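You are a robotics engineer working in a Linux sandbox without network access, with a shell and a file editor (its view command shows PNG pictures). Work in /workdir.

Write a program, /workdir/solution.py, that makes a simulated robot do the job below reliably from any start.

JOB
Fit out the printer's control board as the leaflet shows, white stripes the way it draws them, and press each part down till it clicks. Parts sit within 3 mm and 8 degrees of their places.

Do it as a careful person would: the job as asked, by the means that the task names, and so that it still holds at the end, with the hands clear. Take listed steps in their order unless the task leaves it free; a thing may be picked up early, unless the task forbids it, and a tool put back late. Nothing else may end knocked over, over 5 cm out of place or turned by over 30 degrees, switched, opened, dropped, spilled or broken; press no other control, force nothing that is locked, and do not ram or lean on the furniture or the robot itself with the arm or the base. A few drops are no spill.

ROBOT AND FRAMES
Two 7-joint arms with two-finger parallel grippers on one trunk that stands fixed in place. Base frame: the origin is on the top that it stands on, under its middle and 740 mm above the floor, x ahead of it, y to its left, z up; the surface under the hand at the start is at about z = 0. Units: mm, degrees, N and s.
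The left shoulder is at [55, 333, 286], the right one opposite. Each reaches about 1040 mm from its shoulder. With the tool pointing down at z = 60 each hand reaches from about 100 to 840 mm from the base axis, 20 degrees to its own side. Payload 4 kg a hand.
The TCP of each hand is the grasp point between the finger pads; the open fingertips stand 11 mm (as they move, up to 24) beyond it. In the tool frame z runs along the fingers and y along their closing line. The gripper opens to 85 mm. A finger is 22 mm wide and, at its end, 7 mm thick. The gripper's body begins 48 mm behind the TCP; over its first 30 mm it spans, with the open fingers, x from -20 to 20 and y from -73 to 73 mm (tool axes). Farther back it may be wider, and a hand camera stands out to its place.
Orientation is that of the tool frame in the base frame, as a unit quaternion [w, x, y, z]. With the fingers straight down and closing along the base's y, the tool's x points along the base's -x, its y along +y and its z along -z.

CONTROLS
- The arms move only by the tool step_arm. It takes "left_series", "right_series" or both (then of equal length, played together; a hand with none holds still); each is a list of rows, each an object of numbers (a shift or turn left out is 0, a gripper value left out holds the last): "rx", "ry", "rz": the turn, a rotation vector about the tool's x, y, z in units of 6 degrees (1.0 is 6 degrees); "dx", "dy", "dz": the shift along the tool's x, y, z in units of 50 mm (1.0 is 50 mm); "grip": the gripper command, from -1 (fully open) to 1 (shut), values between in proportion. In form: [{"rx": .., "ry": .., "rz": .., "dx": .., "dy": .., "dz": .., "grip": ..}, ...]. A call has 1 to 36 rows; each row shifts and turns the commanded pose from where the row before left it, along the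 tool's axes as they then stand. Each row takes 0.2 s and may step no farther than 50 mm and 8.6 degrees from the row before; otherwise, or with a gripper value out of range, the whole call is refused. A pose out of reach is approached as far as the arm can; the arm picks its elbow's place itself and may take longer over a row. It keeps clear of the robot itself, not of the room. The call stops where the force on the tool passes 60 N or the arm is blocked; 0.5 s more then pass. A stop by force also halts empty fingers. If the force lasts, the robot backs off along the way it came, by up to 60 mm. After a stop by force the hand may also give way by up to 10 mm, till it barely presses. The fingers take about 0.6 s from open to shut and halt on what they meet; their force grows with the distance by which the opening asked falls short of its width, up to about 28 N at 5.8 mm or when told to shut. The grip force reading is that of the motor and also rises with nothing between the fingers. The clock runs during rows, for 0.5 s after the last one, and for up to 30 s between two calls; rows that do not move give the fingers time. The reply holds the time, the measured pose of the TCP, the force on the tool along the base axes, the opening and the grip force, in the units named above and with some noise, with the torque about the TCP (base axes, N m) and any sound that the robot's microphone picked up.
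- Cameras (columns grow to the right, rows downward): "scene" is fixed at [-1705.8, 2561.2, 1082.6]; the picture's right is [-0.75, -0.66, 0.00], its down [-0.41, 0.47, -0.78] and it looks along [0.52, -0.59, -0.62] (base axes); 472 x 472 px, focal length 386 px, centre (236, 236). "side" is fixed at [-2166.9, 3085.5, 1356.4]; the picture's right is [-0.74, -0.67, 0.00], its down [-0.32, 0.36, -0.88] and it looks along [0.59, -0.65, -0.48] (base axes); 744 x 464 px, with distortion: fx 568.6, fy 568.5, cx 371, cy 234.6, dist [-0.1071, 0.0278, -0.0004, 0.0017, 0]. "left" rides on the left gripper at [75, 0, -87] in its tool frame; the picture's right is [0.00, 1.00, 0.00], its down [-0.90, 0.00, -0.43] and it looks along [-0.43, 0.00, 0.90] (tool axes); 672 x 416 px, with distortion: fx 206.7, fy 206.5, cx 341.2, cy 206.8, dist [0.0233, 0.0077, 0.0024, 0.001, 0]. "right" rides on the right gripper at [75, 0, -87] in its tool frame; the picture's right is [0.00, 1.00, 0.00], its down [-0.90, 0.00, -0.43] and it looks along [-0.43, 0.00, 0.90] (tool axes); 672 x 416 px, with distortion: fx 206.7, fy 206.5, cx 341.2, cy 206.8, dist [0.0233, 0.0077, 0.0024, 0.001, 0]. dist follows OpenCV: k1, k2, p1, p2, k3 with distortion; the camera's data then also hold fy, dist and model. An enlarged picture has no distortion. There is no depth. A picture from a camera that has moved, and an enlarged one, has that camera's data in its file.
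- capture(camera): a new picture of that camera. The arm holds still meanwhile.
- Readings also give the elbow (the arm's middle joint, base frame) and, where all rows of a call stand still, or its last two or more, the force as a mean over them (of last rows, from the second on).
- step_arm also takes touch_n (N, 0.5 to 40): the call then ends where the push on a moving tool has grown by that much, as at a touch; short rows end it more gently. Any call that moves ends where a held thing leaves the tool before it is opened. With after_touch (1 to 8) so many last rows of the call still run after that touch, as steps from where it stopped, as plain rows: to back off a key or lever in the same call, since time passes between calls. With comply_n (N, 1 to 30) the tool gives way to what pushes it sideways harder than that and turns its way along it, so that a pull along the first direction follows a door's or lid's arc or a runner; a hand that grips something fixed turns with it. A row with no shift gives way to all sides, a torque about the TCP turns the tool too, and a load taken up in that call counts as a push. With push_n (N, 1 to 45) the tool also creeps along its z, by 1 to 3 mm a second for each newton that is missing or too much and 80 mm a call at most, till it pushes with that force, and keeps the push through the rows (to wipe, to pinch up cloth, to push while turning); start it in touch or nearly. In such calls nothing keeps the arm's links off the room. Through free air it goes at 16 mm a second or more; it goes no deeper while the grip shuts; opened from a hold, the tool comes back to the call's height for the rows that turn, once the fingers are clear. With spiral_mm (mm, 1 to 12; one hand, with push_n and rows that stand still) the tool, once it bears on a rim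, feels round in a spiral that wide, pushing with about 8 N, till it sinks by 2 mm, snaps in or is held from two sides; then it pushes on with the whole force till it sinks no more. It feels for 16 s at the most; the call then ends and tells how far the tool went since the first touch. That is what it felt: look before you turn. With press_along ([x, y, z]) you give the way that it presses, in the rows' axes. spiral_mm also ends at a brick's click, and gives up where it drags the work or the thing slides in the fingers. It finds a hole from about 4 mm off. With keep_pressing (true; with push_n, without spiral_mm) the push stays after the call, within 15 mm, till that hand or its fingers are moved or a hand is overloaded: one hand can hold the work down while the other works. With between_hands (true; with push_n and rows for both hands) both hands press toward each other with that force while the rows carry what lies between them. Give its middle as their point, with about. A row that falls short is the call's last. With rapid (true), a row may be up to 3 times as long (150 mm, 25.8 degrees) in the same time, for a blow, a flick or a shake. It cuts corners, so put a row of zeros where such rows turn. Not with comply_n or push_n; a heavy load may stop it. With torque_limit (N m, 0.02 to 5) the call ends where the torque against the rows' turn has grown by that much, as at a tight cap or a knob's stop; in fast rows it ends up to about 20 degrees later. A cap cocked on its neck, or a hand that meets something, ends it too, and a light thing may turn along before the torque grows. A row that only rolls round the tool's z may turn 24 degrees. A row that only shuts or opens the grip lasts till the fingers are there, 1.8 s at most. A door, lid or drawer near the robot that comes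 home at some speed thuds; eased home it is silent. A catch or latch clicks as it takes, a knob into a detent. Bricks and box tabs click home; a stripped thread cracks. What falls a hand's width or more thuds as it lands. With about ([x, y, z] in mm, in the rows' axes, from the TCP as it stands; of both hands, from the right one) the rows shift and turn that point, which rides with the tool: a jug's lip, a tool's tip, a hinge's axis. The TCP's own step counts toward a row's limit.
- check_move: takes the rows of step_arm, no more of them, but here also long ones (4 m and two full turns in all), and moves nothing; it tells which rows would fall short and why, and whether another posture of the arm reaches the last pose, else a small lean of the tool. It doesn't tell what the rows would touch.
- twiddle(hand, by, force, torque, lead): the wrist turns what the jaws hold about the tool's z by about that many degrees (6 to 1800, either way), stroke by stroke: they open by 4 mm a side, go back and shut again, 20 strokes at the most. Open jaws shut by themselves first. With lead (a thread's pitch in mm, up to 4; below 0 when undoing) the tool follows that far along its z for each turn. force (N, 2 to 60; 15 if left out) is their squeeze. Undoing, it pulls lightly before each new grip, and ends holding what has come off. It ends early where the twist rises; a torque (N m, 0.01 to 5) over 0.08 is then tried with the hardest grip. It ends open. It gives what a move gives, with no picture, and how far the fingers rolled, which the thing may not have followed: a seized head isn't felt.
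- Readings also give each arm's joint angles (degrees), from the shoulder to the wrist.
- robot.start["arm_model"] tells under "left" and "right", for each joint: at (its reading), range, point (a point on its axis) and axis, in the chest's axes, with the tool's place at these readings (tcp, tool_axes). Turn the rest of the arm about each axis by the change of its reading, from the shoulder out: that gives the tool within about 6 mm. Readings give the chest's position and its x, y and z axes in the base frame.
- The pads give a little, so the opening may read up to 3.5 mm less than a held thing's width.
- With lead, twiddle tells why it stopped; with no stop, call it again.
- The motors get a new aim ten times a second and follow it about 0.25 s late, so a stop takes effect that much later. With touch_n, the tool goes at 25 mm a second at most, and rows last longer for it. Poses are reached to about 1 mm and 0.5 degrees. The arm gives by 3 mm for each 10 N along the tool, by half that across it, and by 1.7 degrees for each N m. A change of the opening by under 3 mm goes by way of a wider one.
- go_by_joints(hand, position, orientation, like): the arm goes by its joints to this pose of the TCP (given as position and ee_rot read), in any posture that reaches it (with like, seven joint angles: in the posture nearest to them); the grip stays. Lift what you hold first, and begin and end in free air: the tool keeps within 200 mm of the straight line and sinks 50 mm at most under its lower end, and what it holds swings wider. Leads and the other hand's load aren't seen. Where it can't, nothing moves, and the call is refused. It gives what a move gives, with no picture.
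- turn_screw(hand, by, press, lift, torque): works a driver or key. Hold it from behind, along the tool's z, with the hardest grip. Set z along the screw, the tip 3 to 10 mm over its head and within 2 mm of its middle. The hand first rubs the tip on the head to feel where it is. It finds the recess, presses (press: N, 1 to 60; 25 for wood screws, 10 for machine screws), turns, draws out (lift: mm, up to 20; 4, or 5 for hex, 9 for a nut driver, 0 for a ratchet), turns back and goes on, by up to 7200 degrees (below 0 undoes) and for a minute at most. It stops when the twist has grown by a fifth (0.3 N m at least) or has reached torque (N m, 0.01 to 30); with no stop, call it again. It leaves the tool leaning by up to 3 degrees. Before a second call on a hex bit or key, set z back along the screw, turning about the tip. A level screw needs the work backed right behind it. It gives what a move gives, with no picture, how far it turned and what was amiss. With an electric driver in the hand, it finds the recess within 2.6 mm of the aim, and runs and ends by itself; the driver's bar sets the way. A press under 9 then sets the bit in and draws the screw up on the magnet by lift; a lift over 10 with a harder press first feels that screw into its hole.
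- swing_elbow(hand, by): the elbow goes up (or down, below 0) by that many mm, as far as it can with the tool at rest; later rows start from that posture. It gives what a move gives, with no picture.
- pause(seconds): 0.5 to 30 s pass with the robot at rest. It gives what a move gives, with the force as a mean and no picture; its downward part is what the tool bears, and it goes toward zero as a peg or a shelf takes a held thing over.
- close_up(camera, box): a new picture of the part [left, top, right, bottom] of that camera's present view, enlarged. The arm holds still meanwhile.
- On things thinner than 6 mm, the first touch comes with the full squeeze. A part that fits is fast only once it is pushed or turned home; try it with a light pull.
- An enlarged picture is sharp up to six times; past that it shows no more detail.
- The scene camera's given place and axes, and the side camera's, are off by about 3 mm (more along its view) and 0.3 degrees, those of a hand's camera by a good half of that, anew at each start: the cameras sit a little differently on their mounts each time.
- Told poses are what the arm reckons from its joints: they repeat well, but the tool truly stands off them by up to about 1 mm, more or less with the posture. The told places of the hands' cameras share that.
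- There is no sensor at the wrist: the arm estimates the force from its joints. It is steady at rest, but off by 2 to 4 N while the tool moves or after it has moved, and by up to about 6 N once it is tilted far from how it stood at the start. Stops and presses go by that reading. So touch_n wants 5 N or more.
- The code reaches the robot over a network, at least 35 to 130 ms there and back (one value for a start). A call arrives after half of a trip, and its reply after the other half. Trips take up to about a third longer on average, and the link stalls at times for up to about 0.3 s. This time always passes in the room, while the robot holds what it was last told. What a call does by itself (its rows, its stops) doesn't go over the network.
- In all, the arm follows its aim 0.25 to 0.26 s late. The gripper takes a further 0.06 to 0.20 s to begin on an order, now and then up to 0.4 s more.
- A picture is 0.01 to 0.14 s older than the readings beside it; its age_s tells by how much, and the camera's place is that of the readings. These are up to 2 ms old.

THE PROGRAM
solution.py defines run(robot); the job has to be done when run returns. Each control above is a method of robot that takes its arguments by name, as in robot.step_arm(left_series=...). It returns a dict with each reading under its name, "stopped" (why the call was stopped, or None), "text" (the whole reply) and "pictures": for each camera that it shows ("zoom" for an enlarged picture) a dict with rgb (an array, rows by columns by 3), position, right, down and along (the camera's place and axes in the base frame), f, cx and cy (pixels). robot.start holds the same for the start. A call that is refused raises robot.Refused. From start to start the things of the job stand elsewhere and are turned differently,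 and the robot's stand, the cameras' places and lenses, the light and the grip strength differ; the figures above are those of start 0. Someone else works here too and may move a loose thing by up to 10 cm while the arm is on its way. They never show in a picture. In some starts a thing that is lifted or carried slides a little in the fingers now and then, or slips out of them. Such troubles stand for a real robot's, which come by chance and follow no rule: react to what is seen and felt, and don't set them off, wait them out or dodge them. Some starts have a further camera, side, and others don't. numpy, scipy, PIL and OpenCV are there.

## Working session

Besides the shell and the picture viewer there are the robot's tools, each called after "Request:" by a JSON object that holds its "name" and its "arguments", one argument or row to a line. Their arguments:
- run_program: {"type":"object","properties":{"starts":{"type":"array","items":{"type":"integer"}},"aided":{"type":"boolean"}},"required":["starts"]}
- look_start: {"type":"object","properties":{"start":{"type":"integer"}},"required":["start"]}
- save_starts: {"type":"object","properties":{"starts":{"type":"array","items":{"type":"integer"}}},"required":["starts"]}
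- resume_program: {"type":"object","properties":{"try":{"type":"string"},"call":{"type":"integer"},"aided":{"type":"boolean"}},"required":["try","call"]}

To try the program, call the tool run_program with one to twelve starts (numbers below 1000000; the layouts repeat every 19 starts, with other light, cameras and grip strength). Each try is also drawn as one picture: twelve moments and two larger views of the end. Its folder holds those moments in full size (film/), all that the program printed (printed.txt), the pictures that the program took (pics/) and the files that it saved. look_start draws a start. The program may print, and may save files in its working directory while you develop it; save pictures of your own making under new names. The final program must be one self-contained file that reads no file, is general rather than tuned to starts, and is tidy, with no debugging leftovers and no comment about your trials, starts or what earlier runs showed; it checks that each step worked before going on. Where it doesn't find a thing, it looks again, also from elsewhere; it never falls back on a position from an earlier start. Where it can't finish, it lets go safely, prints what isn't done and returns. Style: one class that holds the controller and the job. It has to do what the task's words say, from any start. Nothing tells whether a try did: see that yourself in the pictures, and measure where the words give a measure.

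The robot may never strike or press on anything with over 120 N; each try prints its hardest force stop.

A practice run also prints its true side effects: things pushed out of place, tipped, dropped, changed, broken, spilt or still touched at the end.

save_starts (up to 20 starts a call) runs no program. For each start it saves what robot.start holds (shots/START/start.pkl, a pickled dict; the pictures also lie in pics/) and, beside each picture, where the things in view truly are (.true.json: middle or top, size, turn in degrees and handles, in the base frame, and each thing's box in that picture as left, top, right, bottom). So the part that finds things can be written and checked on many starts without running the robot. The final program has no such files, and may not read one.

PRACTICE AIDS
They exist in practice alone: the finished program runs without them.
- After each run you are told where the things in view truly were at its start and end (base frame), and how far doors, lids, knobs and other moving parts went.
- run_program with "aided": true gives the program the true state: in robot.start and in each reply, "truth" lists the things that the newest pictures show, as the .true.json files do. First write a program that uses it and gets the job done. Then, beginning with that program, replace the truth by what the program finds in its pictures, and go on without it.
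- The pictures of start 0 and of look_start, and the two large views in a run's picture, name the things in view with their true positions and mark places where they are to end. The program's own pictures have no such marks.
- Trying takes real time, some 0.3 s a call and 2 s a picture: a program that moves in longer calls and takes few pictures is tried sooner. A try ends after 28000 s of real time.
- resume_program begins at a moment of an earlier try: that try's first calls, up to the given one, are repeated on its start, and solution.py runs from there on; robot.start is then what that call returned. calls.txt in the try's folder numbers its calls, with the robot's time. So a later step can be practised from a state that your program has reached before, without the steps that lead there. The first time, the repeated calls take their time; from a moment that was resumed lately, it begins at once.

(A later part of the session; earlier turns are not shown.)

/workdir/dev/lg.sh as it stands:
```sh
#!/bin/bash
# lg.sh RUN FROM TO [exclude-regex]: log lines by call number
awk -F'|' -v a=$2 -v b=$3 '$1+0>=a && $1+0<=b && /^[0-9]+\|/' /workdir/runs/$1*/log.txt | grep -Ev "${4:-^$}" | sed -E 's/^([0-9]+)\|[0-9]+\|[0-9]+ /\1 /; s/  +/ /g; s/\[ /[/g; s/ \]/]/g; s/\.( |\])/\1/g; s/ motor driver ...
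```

```bash
cd /workdir && for s in 58 70; do echo "== $s"; grep -n -E '=====|FITTED' runs/019_start$s/log.txt | grep -A3 'blue fuse' | cut -c1-120| head -4; done; for s in 58 70 61; do echo == $s;  W=150 dev/lg.sh 019_start$s 0 2000 'slide True|identify|sight|hold True|board True|set_gap|snap|press_in True|seat True True|=====|FITTED' | head -70; done
```

```text
== 58
226:384|907|1939 ===== blue fuse blue fuse c[184.7 -68.2   2.8] up[ 1.  0. -0.] yaw45
245:410|960|2019 FITTED blue fuse
246:410|960|2019 ===== red fuse red fuse c[337.5  -8.9   2.8] up[-1. -0. -0.] yaw-90
337:470|1148|2332 NOT FITTED red fuse
== 70
253:414|973|2049 ===== blue fuse blue fuse c[347.4 -77.1   2.8] up[1. 0. 0.] yaw178
283:459|1068|2187 FITTED blue fuse
284:459|1068|2187 ===== red fuse red fuse c[316.2  78.9   2.8] up[-1.  0. -0.] yaw103
375:519|1263|2511 NOT FITTED red fuse
== 58
28 travel FAILED left [390 795 430] z[0 0 -1] x[0 -1 0] from [-88 -2 2 105 0 78 150]
107 survey missing [] (1059s)
107 plan purpleD right w19 lean-15 c1.3 cost 9.6 STAGE purpleD c[160 84 7] up[0 0 1] yaw150
122 plan purpleD right w19 lean-15 c1.3 cost 9.0 STAGE purpleD c[160 148 7] up[0 0 1] yaw150
131 plan purpleD right w25 lean0 c3.5 cost 3.7 SEAT
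142 plan purpleD right w25 lean0 c3.5 cost 3.7 SEAT
155 plan greenD right w19 lean15 c3.4 cost 4.1 SEAT
166 plan greenD right w19 lean15 c3.4 cost 3.9 SEAT
180 plan redD right w19 lean0 c1.5 cost 1.8 SEAT
190 plan redD right w19 lean0 c1.5 cost 1.8 SEAT
203 plan orangeD right w25 lean0 c3.5 cost 3.7 SEAT
213 plan orangeD right w25 lean0 c3.5 cost 3.7 SEAT
226 plan purpleS left w13 lean-30 c1.7 cost 3.8 SEAT
239 plan purpleS left w13 lean-30 c1.7 cost 2.9 SEAT
254 plan greenS right w13 lean0 c1.5 cost 1.9 SEAT
269 plan greenS right w13 lean0 c1.5 cost 1.5 SEAT (10s)
282 plan redS right w13 lean0 c1.1 cost 1.1 SEAT
292 plan redS right w13 lean0 c1.1 cost 1.1 SEAT
305 plan orangeS left w13 lean-15 c1.5 cost 2.2 SEAT (11s)
317 plan orangeS left w13 lean-15 c1.5 cost 1.7 SEAT (10s)
331 plan CPU left w22 lean0 c1.5 cost 1.8 SEAT
341 plan CPU left w22 lean0 c1.5 cost 1.7 SEAT
355 plan yellow relay right w19 lean0 c0.5 cost 0.9 SEAT
369 plan yellow relay right w19 lean0 c0.5 cost 0.5 SEAT
384 plan blue fuse right w19 lean-30 c6.3 cost 8.7 SEAT
395 plan blue fuse right w19 lean-30 c5.6 cost 6.5 SEAT
410 plan red fuse None
412 look_again red fuse True (9s)
412 plan red fuse None
414 look_again red fuse True
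414 plan red fuse None
416 look_again red fuse True
416 plan red fuse None
418 look_again red fuse True
418 plan red fuse None
420 look_again red fuse True
420 plan red fuse None
422 look_again red fuse True (10s)
422 plan red fuse None
424 look_again red fuse True (10s)
424 plan red fuse None
426 look_again red fuse True
426 plan red fuse None
428 look_again red fuse True
428 plan red fuse None
430 look_again red fuse True
430 plan red fuse None
432 look_again red fuse True
432 plan red fuse None
434 look_again red fuse True
434 plan red fuse None
436 look_again red fuse True
436 plan red fuse None
438 look_again red fuse True
438 plan red fuse None
440 look_again red fuse True (8s)
440 plan red fuse None
442 look_again red fuse True
442 plan red fuse None
444 look_again red fuse True
444 plan red fuse None
446 look_again red fuse True
446 plan red fuse None
448 look_again red fuse True
448 plan red fuse None
450 look_again red fuse True
450 plan red fuse None
452 look_again red fuse True
452 plan red fuse None
454 look_again red fuse True
== 70
28 travel FAILED left [390 795 430] z[0 0 -1] x[0 -1 0] from [-88 -2 2 105 0 78 150]
80 survey missing [] (942s)
80 plan purpleD right w25 lean0 c3.5 cost 4.1 SEAT
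95 plan purpleD right w25 lean0 c3.5 cost 3.7 SEAT
108 plan greenD right w19 lean0 c1.5 cost 1.8 SEAT
118 plan greenD right w19 lean0 c1.5 cost 1.8 SEAT
131 plan redD left w19 lean0 c1.5 cost 2.2 SEAT
144 plan redD left w19 lean0 c1.5 cost 1.8 SEAT
157 plan orangeD left w25 lean0 c2.3 cost 3.3 SEAT
168 plan orangeD left w25 lean0 c2.6 cost 2.7 SEAT
183 plan purpleS left w13 lean0 c1.1 cost 1.1 SEAT
193 plan purpleS left w13 lean0 c1.2 cost 1.2 SEAT
206 plan greenS left w13 lean0 c1.1 cost 1.1 SEAT
216 plan greenS left w13 lean0 c1.1 cost 1.1 SEAT
230 plan redS right w13 lean0 c1.1 cost 1.5 SEAT
243 plan redS right w13 lean0 c1.1 cost 1.1 SEAT
256 plan orangeS right w13 lean0 c1.1 cost 1.1 SEAT
266 plan orangeS right w13 lean0 c1.1 cost 1.1 SEAT
279 plan CPU right w42 lean-135 c5.3 cost 24.5 STAGE CPU c[224 -92 11] up[1 0 0] yaw90
284 plan CPU right w42 lean-135 c6.5 cost 26.0 STAGE CPU c[224 -92 11] up[1 0 0] yaw90
288 plan CPU right w42 lean-135 c5.3 cost 24.5 STAGE CPU c[224 -92 11] up[1 0 0] yaw90
292 plan CPU right w42 lean-135 c6.5 cost 25.9 STAGE CPU c[224 -92 11] up[1 0 0] yaw90
296 plan CPU right w42 lean-135 c4.8 cost 24.1 STAGE CPU c[224 -92 11] up[1 0 0] yaw90
300 plan CPU right w42 lean-135 c5.8 cost 25.3 STAGE CPU c[224 -92 11] up[1 0 0] yaw90
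310 plan CPU right w42 lean-135 c5.8 cost 23.5 STAGE CPU c[208 -140 11] up[1 0 0] yaw90
320 plan CPU left w42 lean60 c3.6 cost 13.2 STAGE CPU c[224 -60 7.3] up[0 0 1] yaw30
334 hold False [-0.3 0.9 0.4] [-155.3 -0.5 90.7] f0.46 CPU
334 plan CPU left w42 lean60 c3.3 cost 12.5 STAGE CPU c[224 -76 7.3] up[0 0 1] yaw-150
344 plan CPU left w22 lean0 c1.5 cost 1.7 SEAT
355 plan CPU left w22 lean0 c1.7 cost 1.8 SEAT
369 plan yellow relay left w22 lean-90 c1.3 cost 10.0 STAGE yellow relay c[192 -204 9.5] up[-1 0 0] yaw0
379 plan yellow relay left w22 lean-90 c1.4 cost 9.8 STAGE yellow relay c[192 -204 9.5] up[-1 0 0] yaw0
389 plan yellow relay left w22 lean-30 c2.2 cost 4.5 SEAT
400 plan yellow relay left w22 lean-30 c2.3 cost 2.9 SEAT
414 plan blue fuse left w19 lean90 c3.2 cost 16.3 STAGE blue fuse c[224 -76 2.7] up[1 0 0] yaw180
424 plan blue fuse left w19 lean90 c3.2 cost 16.3 STAGE blue fuse c[224 -76 2.7] up[1 0 0] yaw180
433 plan blue fuse left w19 lean-30 c6.3 cost 8.9 SEAT
444 plan blue fuse left w19 lean-30 c4.3 cost 5.1 SEAT
459 plan red fuse None
461 look_again red fuse True
461 plan red fuse None
463 look_again red fuse True
463 plan red fuse None
465 look_again red fuse True (8s)
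465 plan red fuse None
467 look_again red fuse True
467 plan red fuse None
469 look_again red fuse True
469 plan red fuse None
471 look_again red fuse True
471 plan red fuse None
473 look_again red fuse True
473 plan red fuse None
475 look_again red fuse True
475 plan red fuse None
477 look_again red fuse True
477 plan red fuse None
479 look_again red fuse True
479 plan red fuse None
481 look_again red fuse True
481 plan red fuse None
483 look_again red fuse True
483 plan red fuse None
485 look_again red fuse True (8s)
485 plan red fuse None
487 look_again red fuse True
487 plan red fuse None
489 look_again red fuse True
489 plan red fuse None
491 look_again red fuse True (9s)
== 61
27 travel FAILED left [390 795 430] z[0 0 -1] x[0 -1 0] from [-88 -2 2 105 0 78 -120]
105 survey missing [] (1072s)
105 plan purpleD right w25 lean0 c3.5 cost 3.7 SEAT
117 look_again purpleD True
117 plan purpleD right w25 lean0 c3.5 cost 3.7 SEAT
127 plan purpleD right w25 lean0 c3.5 cost 3.7 SEAT
140 plan greenD right w19 lean0 c1.5 cost 1.8 SEAT
150 plan greenD right w19 lean0 c1.5 cost 1.8 SEAT
164 plan redD right w19 lean-30 c8.6 cost 10.0 SEAT
174 plan redD right w19 lean-30 c8.6 cost 9.7 SEAT
188 plan orangeD left w25 lean0 c2.6 cost 3.6 SEAT
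201 plan orangeD left w25 lean0 c2.6 cost 2.9 SEAT
215 plan purpleS left w13 lean-15 c1.8 cost 2.1 SEAT
226 plan purpleS left w13 lean-15 c1.8 cost 2.0 SEAT
240 plan greenS right w13 lean0 c5.8 cost 6.5 SEAT
255 look_again greenS True
255 plan greenS right w13 lean0 c5.8 cost 6.0 SEAT
270 look_again greenS False (31s)
294 travel FAILED left [340 855 430] z[0 0 -1] x[0 -1 0] from [-76 -3 13 105 1 78 59]
321 survey missing [] (190s)
321 plan greenS right w13 lean0 c6.1 cost 6.7 SEAT
335 look_again greenS True
335 plan greenS right w13 lean0 c6.1 cost 6.3 SEAT
350 look_again greenS False (16s)
399 survey missing [] (175s)
399 plan greenS right w13 lean0 c5.8 cost 8.9 SEAT
413 look_again greenS True
413 plan greenS right w13 lean0 c5.8 cost 8.5 SEAT
424 look_again greenS True
424 plan greenS right w13 lean0 c6.1 cost 8.8 SEAT
435 look_again greenS True (10s)
435 plan greenS right w13 lean0 c6.1 cost 8.8 SEAT
448 look_again greenS True (19s)
448 plan greenS right w13 lean0 c5.8 cost 11.1 SEAT
459 look_again greenS True
459 plan greenS right w13 lean0 c5.8 cost 11.0 SEAT
473 look_again greenS False (15s)
497 travel FAILED left [390 795 430] z[0 0 -1] x[0 -1 0] from [-78 -3 12 105 0 78 -150]
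520 survey missing [] (179s)
520 plan greenS right w13 lean0 c6.1 cost 11.8 SEAT
530 look_again greenS True (11s)
530 plan greenS right w13 lean0 c6.1 cost 11.3 SEAT
541 look_again greenS True
541 plan greenS right w13 lean0 c6.1 cost 11.3 SEAT
552 look_again greenS True
552 plan greenS right w13 lean0 c5.8 cost 13.5 SEAT
563 look_again greenS True
563 plan greenS right w13 lean0 c5.8 cost 13.6 SEAT
575 look_again greenS True
575 plan greenS right w13 lean0 c6.1 cost 13.8 SEAT
587 look_again greenS True
587 plan greenS right w13 lean0 c5.8 cost 16.0 SEAT
598 look_again greenS True
598 plan greenS right w13 lean0 c5.8 cost 16.0 SEAT
610 look_again greenS True (9s)
610 plan greenS right w13 lean0 c6.1 cost 13.8 SEAT
622 look_again greenS True
622 plan greenS right w13 lean0 c6.1 cost 16.3 SEAT
633 look_again greenS True
633 plan greenS right w13 lean0 c5.8 cost 18.5 SEAT
644 look_again greenS True
644 plan greenS right w13 lean0 c6.1 cost 16.3 SEAT
655 look_again greenS True (8s)
655 plan greenS right w13 lean0 c5.8 cost 18.6 SEAT
666 plan greenS right w13 lean0 c3.3 cost 16.3 SEAT
679 plan redS right w13 lean0 c1.4 cost 1.4 SEAT
689 plan redS right w13 lean0 c1.4 cost 1.4 SEAT
702 plan orangeS right w13 lean-15 c1.5 cost 2.0 SEAT
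712 plan orangeS right w13 lean-15 c1.5 cost 1.7 SEAT
725 plan CPU right w22 lean0 c1.5 cost 1.7 SEAT
```

```bash
cd /workdir && cat src/d_arm.py | sed -n 60,182p; cat dev/od.py
```

```text
        angles = np.zeros((len(arm.bends), 4))
        angles[:, 2], angles[:, 3] = swivel, arm.bends
        arm.spans[swivel] = joint_frames(arm.points, arm.axes, angles)[3][:, :3] @ np.append(arm.points[5], 1) - arm.shoulder
    return arm


def arm_places(arm, angles):
    """Tool poses, elbows and wrists for rows of joint angles."""
    frames = joint_frames(arm.points, arm.axes, angles)
    return (frames[6] @ arm.tool, frames[2][:, :3] @ np.append(arm.points[3], 1),
            frames[4][:, :3] @ np.append(arm.points[5], 1))


def postures(arm, tools):
    """Elbow-up joint angles that reach each tool pose, and how awkward each is (inf: out of reach)."""
    tools = np.reshape(tools, (-1, 4, 4))
    wrist = tools[:, :3] @ np.append(carry(inverse(arm.tool), arm.points[5]), 1) - arm.shoulder
    reach = np.linalg.norm(wrist, axis=1)
    results = []
    for swivel, spans in arm.spans.items():
        lengths = np.linalg.norm(spans, axis=1)
        x, y, z = (np.interp(reach, lengths, column) for column in spans.T)
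        raised = np.arccos(np.clip(wrist[:, 2] / np.hypot(x, z), -1, 1))
        heading = np.arctan2(wrist[:, 1], wrist[:, 0]) - np.arctan2(y, np.hypot(x, z) * np.sin(raised))
        angles = np.zeros((len(tools), 7))
        angles[:, :2] = np.degrees([heading, raised - np.arctan2(x, z)]).T * arm.senses[:2]
        angles[:, 2], angles[:, 3] = swivel, np.interp(reach, lengths, arm.bends)
        forearm = joint_frames(arm.points, arm.axes, angles[:, :4])[3][:, :3, :3]
        rest = forearm.transpose(0, 2, 1) @ tools[:, :3, :3] @ arm.tool[:3, :3].T
        for sign in (1, -1):
            angles[:, 4:] = arm.senses[4:] * np.degrees([
                np.arctan2(sign * rest[:, 1, 2], sign * rest[:, 0, 2]), sign * np.arccos(np.clip(rest[:, 2, 2], -1, 1)),
                np.arctan2(sign * rest[:, 2, 1], -sign * rest[:, 2, 0])]).T
            results.append(angles.copy())
    angles = np.stack(results, 1)
    spare = np.minimum(angles - arm.limits[:, 0], arm.limits[:, 1] - angles)
    awkward = (np.square(np.maximum(0, 1 - spare / (25, 25, 25, 14, 30, 20, 30))).sum(2) * 4
               + abs(angles[..., 2]) / 60 + np.square(angles[..., 4] / 130) + (angles[..., 5] < 0) * 0.5
               + 4 * np.square(np.maximum(0, 1 - abs(angles[..., 5]) / 30))
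               + 4 * np.square(np.maximum(0, 1 - angles[..., 3] / 40)))
    awkward[(spare < 4).any(2) | (angles[..., 3] < 14)] = np.inf
    return angles, awkward


def solids(shape, frames, margins):
    """A model's boxes at each of some poses, as oriented boxes that want a margin round them."""
    frames = np.reshape(frames, (-1, 1, 4, 4))
    middles = np.column_stack([(shape.low + shape.high) / 2, np.ones(len(shape.low))])
    centres = (frames[..., :3, :] @ middles[..., None])[..., 0]
    count = centres.shape[:2]
    return (centres, np.broadcast_to(frames[..., :3, :3], (*count, 3, 3)),
            np.broadcast_to((shape.high - shape.low) / 2, (*count, 3)), np.broadcast_to(margins, count))


def rods(starts, ends, radius, margin):
    """Oriented boxes round the links from starts to ends."""
    along = unit(ends - starts)
    side = unit(np.cross(along, (0.01, 0.02, 1.0)))
    halves = np.column_stack([np.full((len(along), 2), radius), np.linalg.norm(ends - starts, axis=1) / 2 + radius])
    return (((starts + ends) / 2)[:, None], np.stack([side, np.cross(along, side), along], -1)[:, None],
            halves[:, None], np.full((len(along), 1), margin))


def together(groups):
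    return tuple(np.concatenate(arrays, 1) for arrays in zip(*groups))


def clearance(bodies, obstacles, enough=8.0):
    """For each set of bodies, the least room (up to enough) beyond the margins to the obstacles."""
    centres, axes, halves, margins = bodies
    extent = (abs(axes) @ halves[..., None])[..., 0] + margins[..., None] + enough
    far_centres, far_axes, far_halves, far_margins = (array[0] for array in obstacles)
    far_extent = (abs(far_axes) @ far_halves[..., None])[..., 0] + far_margins[:, None]
    about = ((far_centres + far_extent > (centres - extent).min((0, 1), initial=np.inf))
             & (far_centres - far_extent < (centres + extent).max((0, 1), initial=-np.inf))).all(1)
    far_centres, far_axes, far_halves, far_margins, far_extent = (
        array[about] for array in (far_centres, far_axes, far_halves, far_margins, far_extent))
    near = np.ones((*margins.shape, len(far_margins)), bool)
    for k in range(3):
        near &= abs(centres[..., k, None] - far_centres[:, k]) < extent[..., k, None] + far_extent[:, k]
    row, body, other = np.nonzero(near)
    own = axes[row, body].transpose(0, 2, 1)
    turned, offset = own @ far_axes[other], (own @ (far_centres[other] - centres[row, body])[..., None])[..., 0]
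    theirs = turned.transpose(0, 2, 1)
    lines = np.concatenate([np.broadcast_to(np.eye(3), theirs.shape), theirs] + [np.cross(axis, theirs) for axis in np.eye(3)], 1)
    lengths = np.linalg.norm(lines, axis=2)
    gaps = (abs(lines @ offset[..., None]) - abs(lines) @ halves[row, body][..., None]
            - abs(lines @ turned) @ far_halves[other][..., None])[..., 0]
    gaps = np.where(lengths > 1e-3, gaps / np.maximum(lengths, 1e-3), -np.inf).max(1, initial=-np.inf)
    result = np.full(len(centres), enough)
    np.minimum.at(result, row, gaps - margins[row, body] - far_margins[other])
    return result


def grasps(body):
    """The ways to pinch a part's body: tool poses in its frame, widths, and a cost for a poor hold."""
    tools, widths, costs = [], [], []
    for axis, sign, lean in itertools.product(np.flatnonzero(body.size[:2] < 60), (1, -1), range(-180, 180, 15)):
        width, length, height = body.size[[axis, 1 - axis, 2]]
        closing = sign * np.eye(3)[axis]
        axes = np.column_stack([np.cross(closing, -Z), closing, -Z]) @ turn(Y, lean)
        along, up = (line.ravel() for line in np.meshgrid(*(np.arange(0.25, size, 0.5) - size / 2 for size in (length, height))))
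        face = (np.outer(along, np.eye(3)[1 - axis]) + np.outer(up, Z)) @ axes
        for side, depth in itertools.product(range(-9, 10, 3), np.arange(-6, min(12, face[:, 2].max() + 2), 0.7)):
            pinched = (abs(face[:, 0] - side) < PAD_WIDTH / 2) & (face[:, 2] < depth)
            area = pinched.sum() / 4
            if area > 14:
                tools.append(pose(body.middle + axes @ (side, 0, depth - fingertip(width)), axes))
                widths.append(width)
                costs.append(150 / area + abs(along[pinched].mean()) / 3 + abs(side) / 30 + 0.3 * axis)
    return Record(tools=np.array(tools), widths=np.array(widths), costs=np.array(costs))


def rests(solid):
    """The poses at which a part can be left to stand or lie on the bench, each with a cost for how easily it topples."""
    found = []
    for rotation in [np.eye(3)] + [turn(axis, 90) for axis in (X, -X, Y, -Y)]:
        corners = (solid.corners - solid.middle) @ rotation.T
        feet = corners[corners[:, 2] < corners[:, 2].min() + 0.1]
        slimness = np.ptp(corners[:, 2]) / np.ptp(feet[:, :2], axis=0).min()
        if slimness < 5:
            found.append((pose(-rotation @ solid.middle - feet[0, 2] * Z, rotation), slimness ** 2 / 12))
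    return found
exec(open('/workdir/dev/dv.py').read())
exec(open('/workdir/dev/truths.py').read())
def tname(p): return {'blue processor module':'processor module','yellow relay':'bed relay','pale fan bridge':'fan bridge'}.get(p.name,p.name)
class Fake: Refused=Exception
_F={}
def fitter(d):
    if 'f' not in _F:
        r=Fake(); r.start=load('/workdir/runs/010_start19/survey.pkl')['start']; _F['f']=BoardFitter(r)
    f=_F['f']; f.state=d['start']; f.bare=d.get('bare')
    if 'anchors' not in d['scene']: f.anchors={h:anchor_colours([unpack(r) for r in d['views'] if r['fx']<700 and r['hand']==h][:16]) for h in HANDS}
    return f
def setscene(f,s):
    f.board,f.trays,f.fixtures=s['board'],s['trays'],dict(s['fixtures']); f.anchors=s.get('anchors',f.anchors); f.ground=s.get('ground',f.ground)
    for p,F,t in zip(f.parts,s['frames'],s['fitted']): p.frame=F; p.fitted=t is not None; p.turned=t
def rd(run): return load(glob.glob(f'/workdir/runs/{run}*/data.pkl')[0])
def bgr(v,g=1): return np.clip(v.rgb[...,::-1]*g,0,255).astype(np.uint8)
def compare(run):
    d=rd(run); f=fitter(d); setscene(f,d['scene']); T=TRUTHS[int(run.split('start')[1])%19][2]
    for p in f.parts:
        t=T[tname(p)]
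        if p.frame is None: print(run,'MISSING',p.name,t['centre'],t['tilt']); continue
        e=carry(p.frame,p.kind.looks.middle)-t['centre']; tilt=angle(p.frame[:3,2],Z); yaw=(math.degrees(math.atan2(p.frame[1,0],p.frame[0,0]))-t['yaw']); sy=360/len(p.kind.turns); yaw=(yaw+sy/2)%sy-sy/2
        if np.linalg.norm(e)>3.5 or abs(tilt-t['tilt'])>5 or (t['tilt']<45 and abs(yaw)>4): print(run,p.name,t['centre'],'err',e.round(1),'tilt %.1f/%d yaw %.1f'%(tilt,t['tilt'],yaw))
```

```bash
cd /workdir && W=150 dev/lg.sh 019_start61 240 272 ; echo; W=150 dev/lg.sh 019_start61 655 680 'slide True'; echo;  W=150 dev/lg.sh 019_start70 279 345 'slide True'
```

```text
240 seat True True [-0.2 0 -0.2] [0 0.1 0.3] f0.82
240 FITTED purpleS
240 ===== greenS greenS c[223.4 286.6 10.7] up[0 0 1] yaw79
240 plan greenS right w13 lean0 c5.8 cost 6.5 SEAT
247 sight d[0.1 -0.7 -0.1] [0 0 0.6] f0.82 c0.86
249 sight d[-0.1 -0.1 0.1] [0 0 -0.1] f0.80 c0.91
250 slide True z39.6 err[0 0 -0.6] F[0 1 0] 
251 set_gap gap 0.0 force 29 F[0.8 0.5 1.4]
255 identify right [223 286 11] greenS c[223.3 285.4 10.7] up[0 0 1] yaw79 m 0.73 s 0.70 | other None | alt 0.66
255 look_again greenS True
255 plan greenS right w13 lean0 c5.8 cost 6.0 SEAT
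258 sight d[-0.4 0.6 -0.1] [0 0 0.3] f0.88 c0.00
260 sight d[0.2 0.3 -0.1] [0 0 0.1] f0.87 c0.00
261 slide True z39.5 err[-0.1 -0.3 -0.2] F[0 1 -1] 
262 set_gap gap 0.0 force 28 F[-0.1 -0.6 1.9]
267 identify right [223 286 11] greenS c[223 286 10.7] up[0 0 1] yaw80 m 0.72 s 0.70 | other None | alt 0.73
270 identify [223 286 11] nothing
270 look_again greenS False (31s)

655 identify right [223 281 11] greenS c[223.7 280.8 10.5] up[0 0 1] yaw-94 m 0.76 s 0.77 | other None | alt 0.68
655 look_again greenS True (8s)
655 plan greenS right w13 lean0 c5.8 cost 18.6 SEAT
659 sight d[-0.2 -0.4 0] [0 0 0.1] f0.85 c0.00
661 sight d[0 0.3 0.1] [0 0 0] f0.82 c0.00
663 set_gap gap 12.8 force 39 F[-0.2 0.7 0]
666 hold True [-0.2 0 -0.1] [-0.1 0 0.1] f0.80 
666 plan greenS right w13 lean0 c3.3 cost 16.3 SEAT
668 board True [0.5 1.2 0.3] yaw 0.14 z0.3 s0.79
669 hold True [-0.2 0 -0.1] [-0.2 0.1 0.1] f0.90 
671 hold True [-0.1 0 -0.1] [-0.2 0.1 0.1] f0.88 
672 board True [-0.1 0.2 -0.1] yaw 0.00 z0.1 s0.65
674 ! step_arm None ['heard: snap']
674 press_in True at [-0.2 0.4 0.4] []
679 seat True True [0 0 0.2] [-0.1 -0.7 0.4] f0.92
679 FITTED greenS
679 ===== redS redS c[191 257.2 6.7] up[0 0 1] yaw61
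679 plan redS right w13 lean0 c1.4 cost 1.4 SEAT

279 seat True True [0 -0.1 0.1] [0 -0.2 -0.2] f0.89
279 FITTED orangeS
279 ===== CPU CPU c[226.5 -280.5 7.3] up[0 0 -1] yaw3
279 plan CPU right w42 lean-135 c5.3 cost 24.5 STAGE CPU c[224 -92 11] up[1 0 0] yaw90
283 sight d[0.1 -0.3 0] [-0.3 8.6 -0.2] f0.82 c0.83
284 plan CPU right w42 lean-135 c6.5 cost 26.0 STAGE CPU c[224 -92 11] up[1 0 0] yaw90
287 sight d[0.1 0.4 0.1] [0.3 -8.6 0.1] f0.97 c0.70
288 plan CPU right w42 lean-135 c5.3 cost 24.5 STAGE CPU c[224 -92 11] up[1 0 0] yaw90
291 sight d[-0.5 0.2 0.1] [-0.2 8.7 -0.1] f0.86 c0.74
292 plan CPU right w42 lean-135 c6.5 cost 25.9 STAGE CPU c[224 -92 11] up[1 0 0] yaw90
295 sight d[0.5 -0.1 0.4] [0.2 -9.9 0.1] f0.93 c0.67
296 plan CPU right w42 lean-135 c4.8 cost 24.1 STAGE CPU c[224 -92 11] up[1 0 0] yaw90
299 sight d[-0.7 -0.3 -0.4] [-0.3 8.9 -0.1] f0.85 c0.80
300 plan CPU right w42 lean-135 c5.8 cost 25.3 STAGE CPU c[224 -92 11] up[1 0 0] yaw90
303 sight d[-1 0.5 -0.1] [0.3 -7.7 0] f0.44 c0.72
305 sight d[0.8 -0.2 -0.1] [0 0 0] f0.70 c0.80
307 set_gap gap 42.0 force 36 F[-0.8 -1.1 0.2]
310 hold True [-1.1 0.1 0.8] [-0.2 -1 0.2] f0.55 nostripe 
310 plan CPU right w42 lean-135 c5.8 cost 23.5 STAGE CPU c[208 -140 11] up[1 0 0] yaw90
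313 hold True [0 0 -0.2] [0 0 0] f0.98 nostripe 
320 sight d[-0.2 1.2 -0.3] [0 0 -0.8] f0.93 c0.76
320 plan CPU left w42 lean60 c3.6 cost 13.2 STAGE CPU c[224 -60 7.3] up[0 0 1] yaw30
327 sight d[-0.2 0.7 -0.2] [0 0 0] f0.51 c0.40
329 sight d[0.7 0.2 0.4] [-0.1 0 0] f0.50 c0.39
331 set_gap gap 42.0 force 36 F[0 -1.7 -0.8]
334 hold False [-0.3 0.9 0.4] [-155.3 -0.5 90.7] f0.46 CPU
334 plan CPU left w42 lean60 c3.3 cost 12.5 STAGE CPU c[224 -76 7.3] up[0 0 1] yaw-150
337 hold True [0 -0.8 0] [-0.2 -1.5 -0.5] f0.90 
344 sight d[0.6 0.3 -0.3] [0.4 -0.4 -0.2] f0.87 c0.94
344 plan CPU left w22 lean0 c1.5 cost 1.7 SEAT
```

```bash
cd /workdir && cat dev/o_sight.py && OMP_NUM_THREADS=1 python3 dev/o_sight.py 019_start61:247,249 019_start70:283,287,327,334 
```

```text
exec(open('/workdir/dev/od.py').read())
ims=[]
for a in sys.argv[1:]:
    run,calls=a.split(':'); d=rd(run); f=fitter(d); calls=[int(c) for c in calls.split(',')]
    for r in d['views']:
        if r['call'] in calls:
            v=unpack(r); P={p.name:p for p in f.parts}
            if 'fit' in r: im=draw(v,[(P[r['part']].kind.looks,r['fit'])],size=280,pad=70,gain=1.15)
            elif r.get('answers'): im=draw(v,[(P[r['answers'][0][0]].kind.looks,r['answers'][0][1])],size=280,pad=90,gain=1.15)
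            else: im=cv2.resize(bgr(v)[:,128:544],(280,280),interpolation=cv2.INTER_AREA)
            cv2.putText(im,'%s %d'%(run[-2:],r['call']),(4,14),0,.5,(255,255,255)); ims.append(im)
mont(ims,'pics/m.png',min(5,len(ims)),1)
```

View /workdir/pics/m.png

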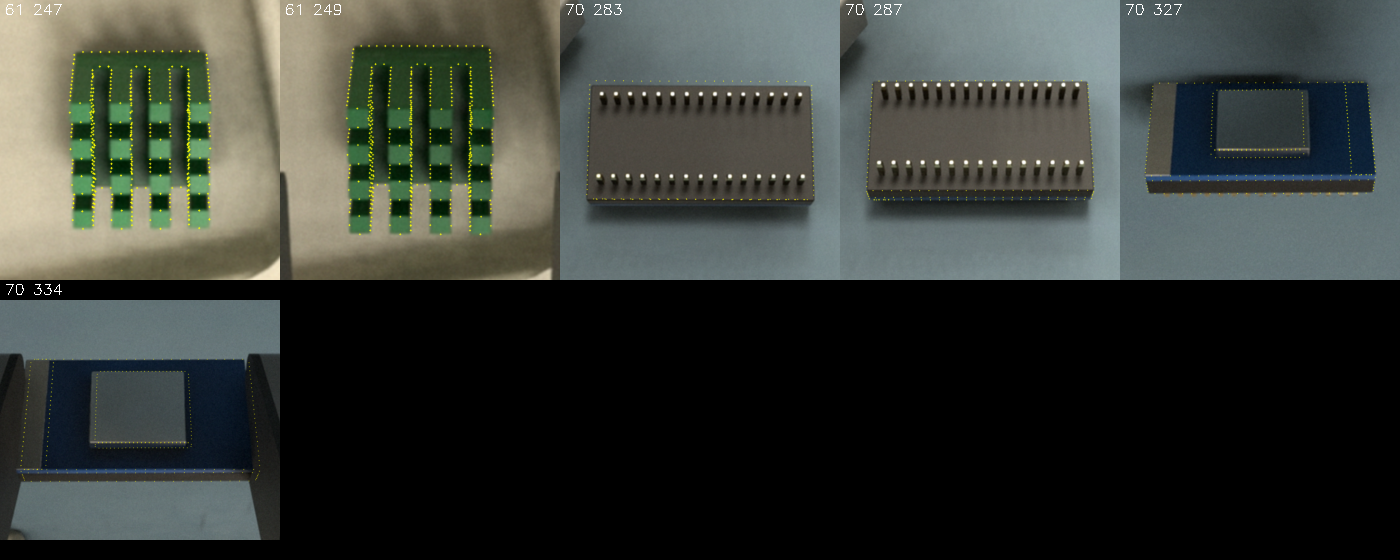

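```bash
cd /workdir && W=150 dev/lg.sh 019_start61 772 940 'slide True' | head -48; echo; W=150 dev/lg.sh 019_start59 0 520 'slide True|identify|sight|hold True|board True|set_gap|snap|press_in True|seat True True' | head -50
```

```text
774 sight d[-1.3 -0.1 0.1] [0 0 0.6] f0.11 c0.85
776 identify right [303 180 12] yellow relay c[298.5 180.2 12.1] up[0 0 1] yaw90 m 0.93 s 1.00 | other None | alt 0.69
776 look_again yellow relay True
776 plan yellow relay right w19 lean0 c0.5 cost 0.5 SEAT
779 sight d[-0.6 0 0.1] [0 0 0] f0.99 c0.99
781 sight d[0.6 -0.2 -0.1] [0 0 0] f0.90 c0.98
783 set_gap gap 19.2 force 39 F[-0.4 -0.6 0]
786 hold True [-0.2 0 -0.1] [0 0 0] f0.78 
786 plan yellow relay right w19 lean0 c0.5 cost 0.5 SEAT
788 board True [0.1 -0.6 -0.2] yaw 0.07 z0.2 s0.77
789 hold True [-0.2 0 -0.1] [0 0 0] f0.81 
791 hold True [-0.1 0 -0.1] [0 0 0] f0.81 
792 board True [-0.2 0.9 -0.3] yaw -0.03 z-0.1 s0.74
795 ! step_arm None ['heard: snap']
795 press_in True at [0.2 -0.3 0.6] []
800 seat True True [0.5 -0.4 0.3] [0 -1.1 0.2] f0.98
800 FITTED yellow relay
800 ===== blue fuse blue fuse c[401.5 -205.3 14.8] up[-0.81 0.34 0.48] yaw1
800 plan blue fuse left w19 lean90 c4.1 cost 20.1 STAGE blue fuse c[176 20 2.7] up[-1 0 0] yaw-30
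808 sight d[-0.9 0.4 0.1] [-2.9 -1.1 -0.7] f0.71 c0.91
810 sight d[0.8 0.6 -0.3] [-0.4 -2.6 -1] f0.67 c0.91
812 set_gap gap 0.0 force 30 F[-2.1 1.7 -1.9]
816 identify left [401 -204 15] blue fuse c[404.3 -210.6 15.4] up[0.84 -0.38 0.4] yaw-176 m 0.43 s 0.66 | other None | alt 0.29
816 look_again blue fuse False
816 travel FAILED left [340 855 430] z[0 0 -1] x[0 -1 0] from [52 62 -2 43 -8 83 -51]
863 identify right [402 -212 12] blue fuse c[400.8 -211.6 11.9] up[0.85 -0.33 0.42] yaw-179 m 0.88 s 0.90 | other None | alt 0.62
863 survey missing [] (154s)
863 plan blue fuse None
865 identify right [401 -213 15] blue fuse c[400.9 -211.4 12.3] up[0.85 -0.33 0.42] yaw-179 m 0.88 s 0.89 | other None | alt 0.64
865 look_again blue fuse True (8s)
865 plan blue fuse None
867 identify right [401 -213 15] blue fuse c[401.3 -211.4 12.2] up[0.85 -0.32 0.41] yaw-179 m 0.88 s 0.90 | other None | alt 0.63
867 look_again blue fuse True
867 plan blue fuse None
869 identify right [401 -213 15] blue fuse c[401.3 -211.5 12.3] up[-0.85 0.32 0.42] yaw1 m 0.87 s 0.87 | other None | alt 0.63
869 look_again blue fuse True
869 plan blue fuse None
871 identify right [401 -213 15] blue fuse c[401.3 -211.6 12.3] up[-0.84 0.34 0.42] yaw1 m 0.88 s 0.89 | other None | alt 0.63
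871 look_again blue fuse True
871 plan blue fuse None
873 identify right [401 -213 15] blue fuse c[401.5 -211.6 12.2] up[0.85 -0.33 0.41] yaw-179 m 0.88 s 0.89 | other None | alt 0.63
873 look_again blue fuse True
873 plan blue fuse left w19 lean-90 c11.1 cost 26.4 STAGE blue fuse c[192 -44 2.7] up[1 0 0] yaw-120
880 sight d[0.6 -0.3 0.1] [1.1 -0.4 -0.2] f0.17 c0.12
883 identify left [402 -213 15] blue fuse c[400.2 -210.3 13.1] up[-0.96 0.27 0.08] yaw38 m 0.72 s 0.77 | other None | alt 0.68
883 look_again blue fuse True
883 plan blue fuse left w19 lean-90 c3.2 cost 18.4 STAGE blue fuse c[192 -44 2.7] up[-1 0 0] yaw60
887 sight d[-0.5 0.2 -0.1] [-0.2 -0.6 -2.2] f0.59 c0.84

27 travel FAILED left [390 795 430] z[0 0 -1] x[0 -1 0] from [-76 -3 14 105 0 78 -120]
150 survey missing ['redD'] (1213s)
150 ===== purpleD purpleD c[230.7 193.4 7] up[0 0 1] yaw-109
150 plan purpleD right w25 lean0 c2.6 cost 2.9 SEAT
162 plan purpleD right w25 lean0 c2.6 cost 2.9 SEAT
176 FITTED purpleD
176 ===== greenD greenD c[608.1 452.7 7] up[0 0 1] yaw-36
176 plan greenD left w25 lean-45 c4.0 cost 13.1 STAGE greenD c[368 580 7] up[0 0 1] yaw-90
190 plan greenD left w25 lean-45 c3.8 cost 11.0 STAGE greenD c[368 580 7] up[0 0 1] yaw-90
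200 plan greenD left w19 lean0 c1.7 cost 1.9 SEAT
210 plan greenD left w19 lean0 c1.7 cost 1.9 SEAT
224 FITTED greenD
224 ===== redD False
224 travel FAILED left [340 855 430] z[0 0 -1] x[0 -1 0] from [28 28 -4 115 2 38 147]
273 survey missing [] (157s)
273 plan redD left w25 lean0 c2.6 cost 2.9 SEAT
284 plan redD left w25 lean0 c2.6 cost 2.9 SEAT
287 ! go_by_joints stopped (left hand): the held thing left the tool; the commanded pose is now the measured one ['heard: thud']
287 travel FAILED left [393 97 104] z[0 0 -1] x[0.01 1 0] from [34 17 1 99 0 64 -116] (28s)
290 travel FAILED left [420 745 430] z[0 0 -1] x[0 -1 0] from [24 25 0 117 -20 35 -98]
345 travel FAILED right [377 -256 88] z[0.38 -0.66 -0.64] x[0.32 -0.56 0.77] from [-86 42 0 132 91 -50 -8] (18s)
373 survey missing ['redD'] (354s)
396 travel FAILED left [390 795 430] z[0 0 -1] x[0 -1 0] from [-83 -3 7 105 0 78 30]
437 survey missing ['redD'] (234s)
459 travel FAILED left [340 855 430] z[0 0 -1] x[0 -1 0] from [-86 -3 4 105 0 78 -90]
507 survey missing [] (291s)
507 plan redD None
513 look_again redD False (21s)
513 NOT FITTED redD
515 END ['redD', 'orangeD', 'purpleS', 'greenS', 'redS', 'orangeS', 'CPU', 'yellow relay', 'blue fuse', 'red fuse', 'greyP', 'greenP', 'pale fan bridg
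```

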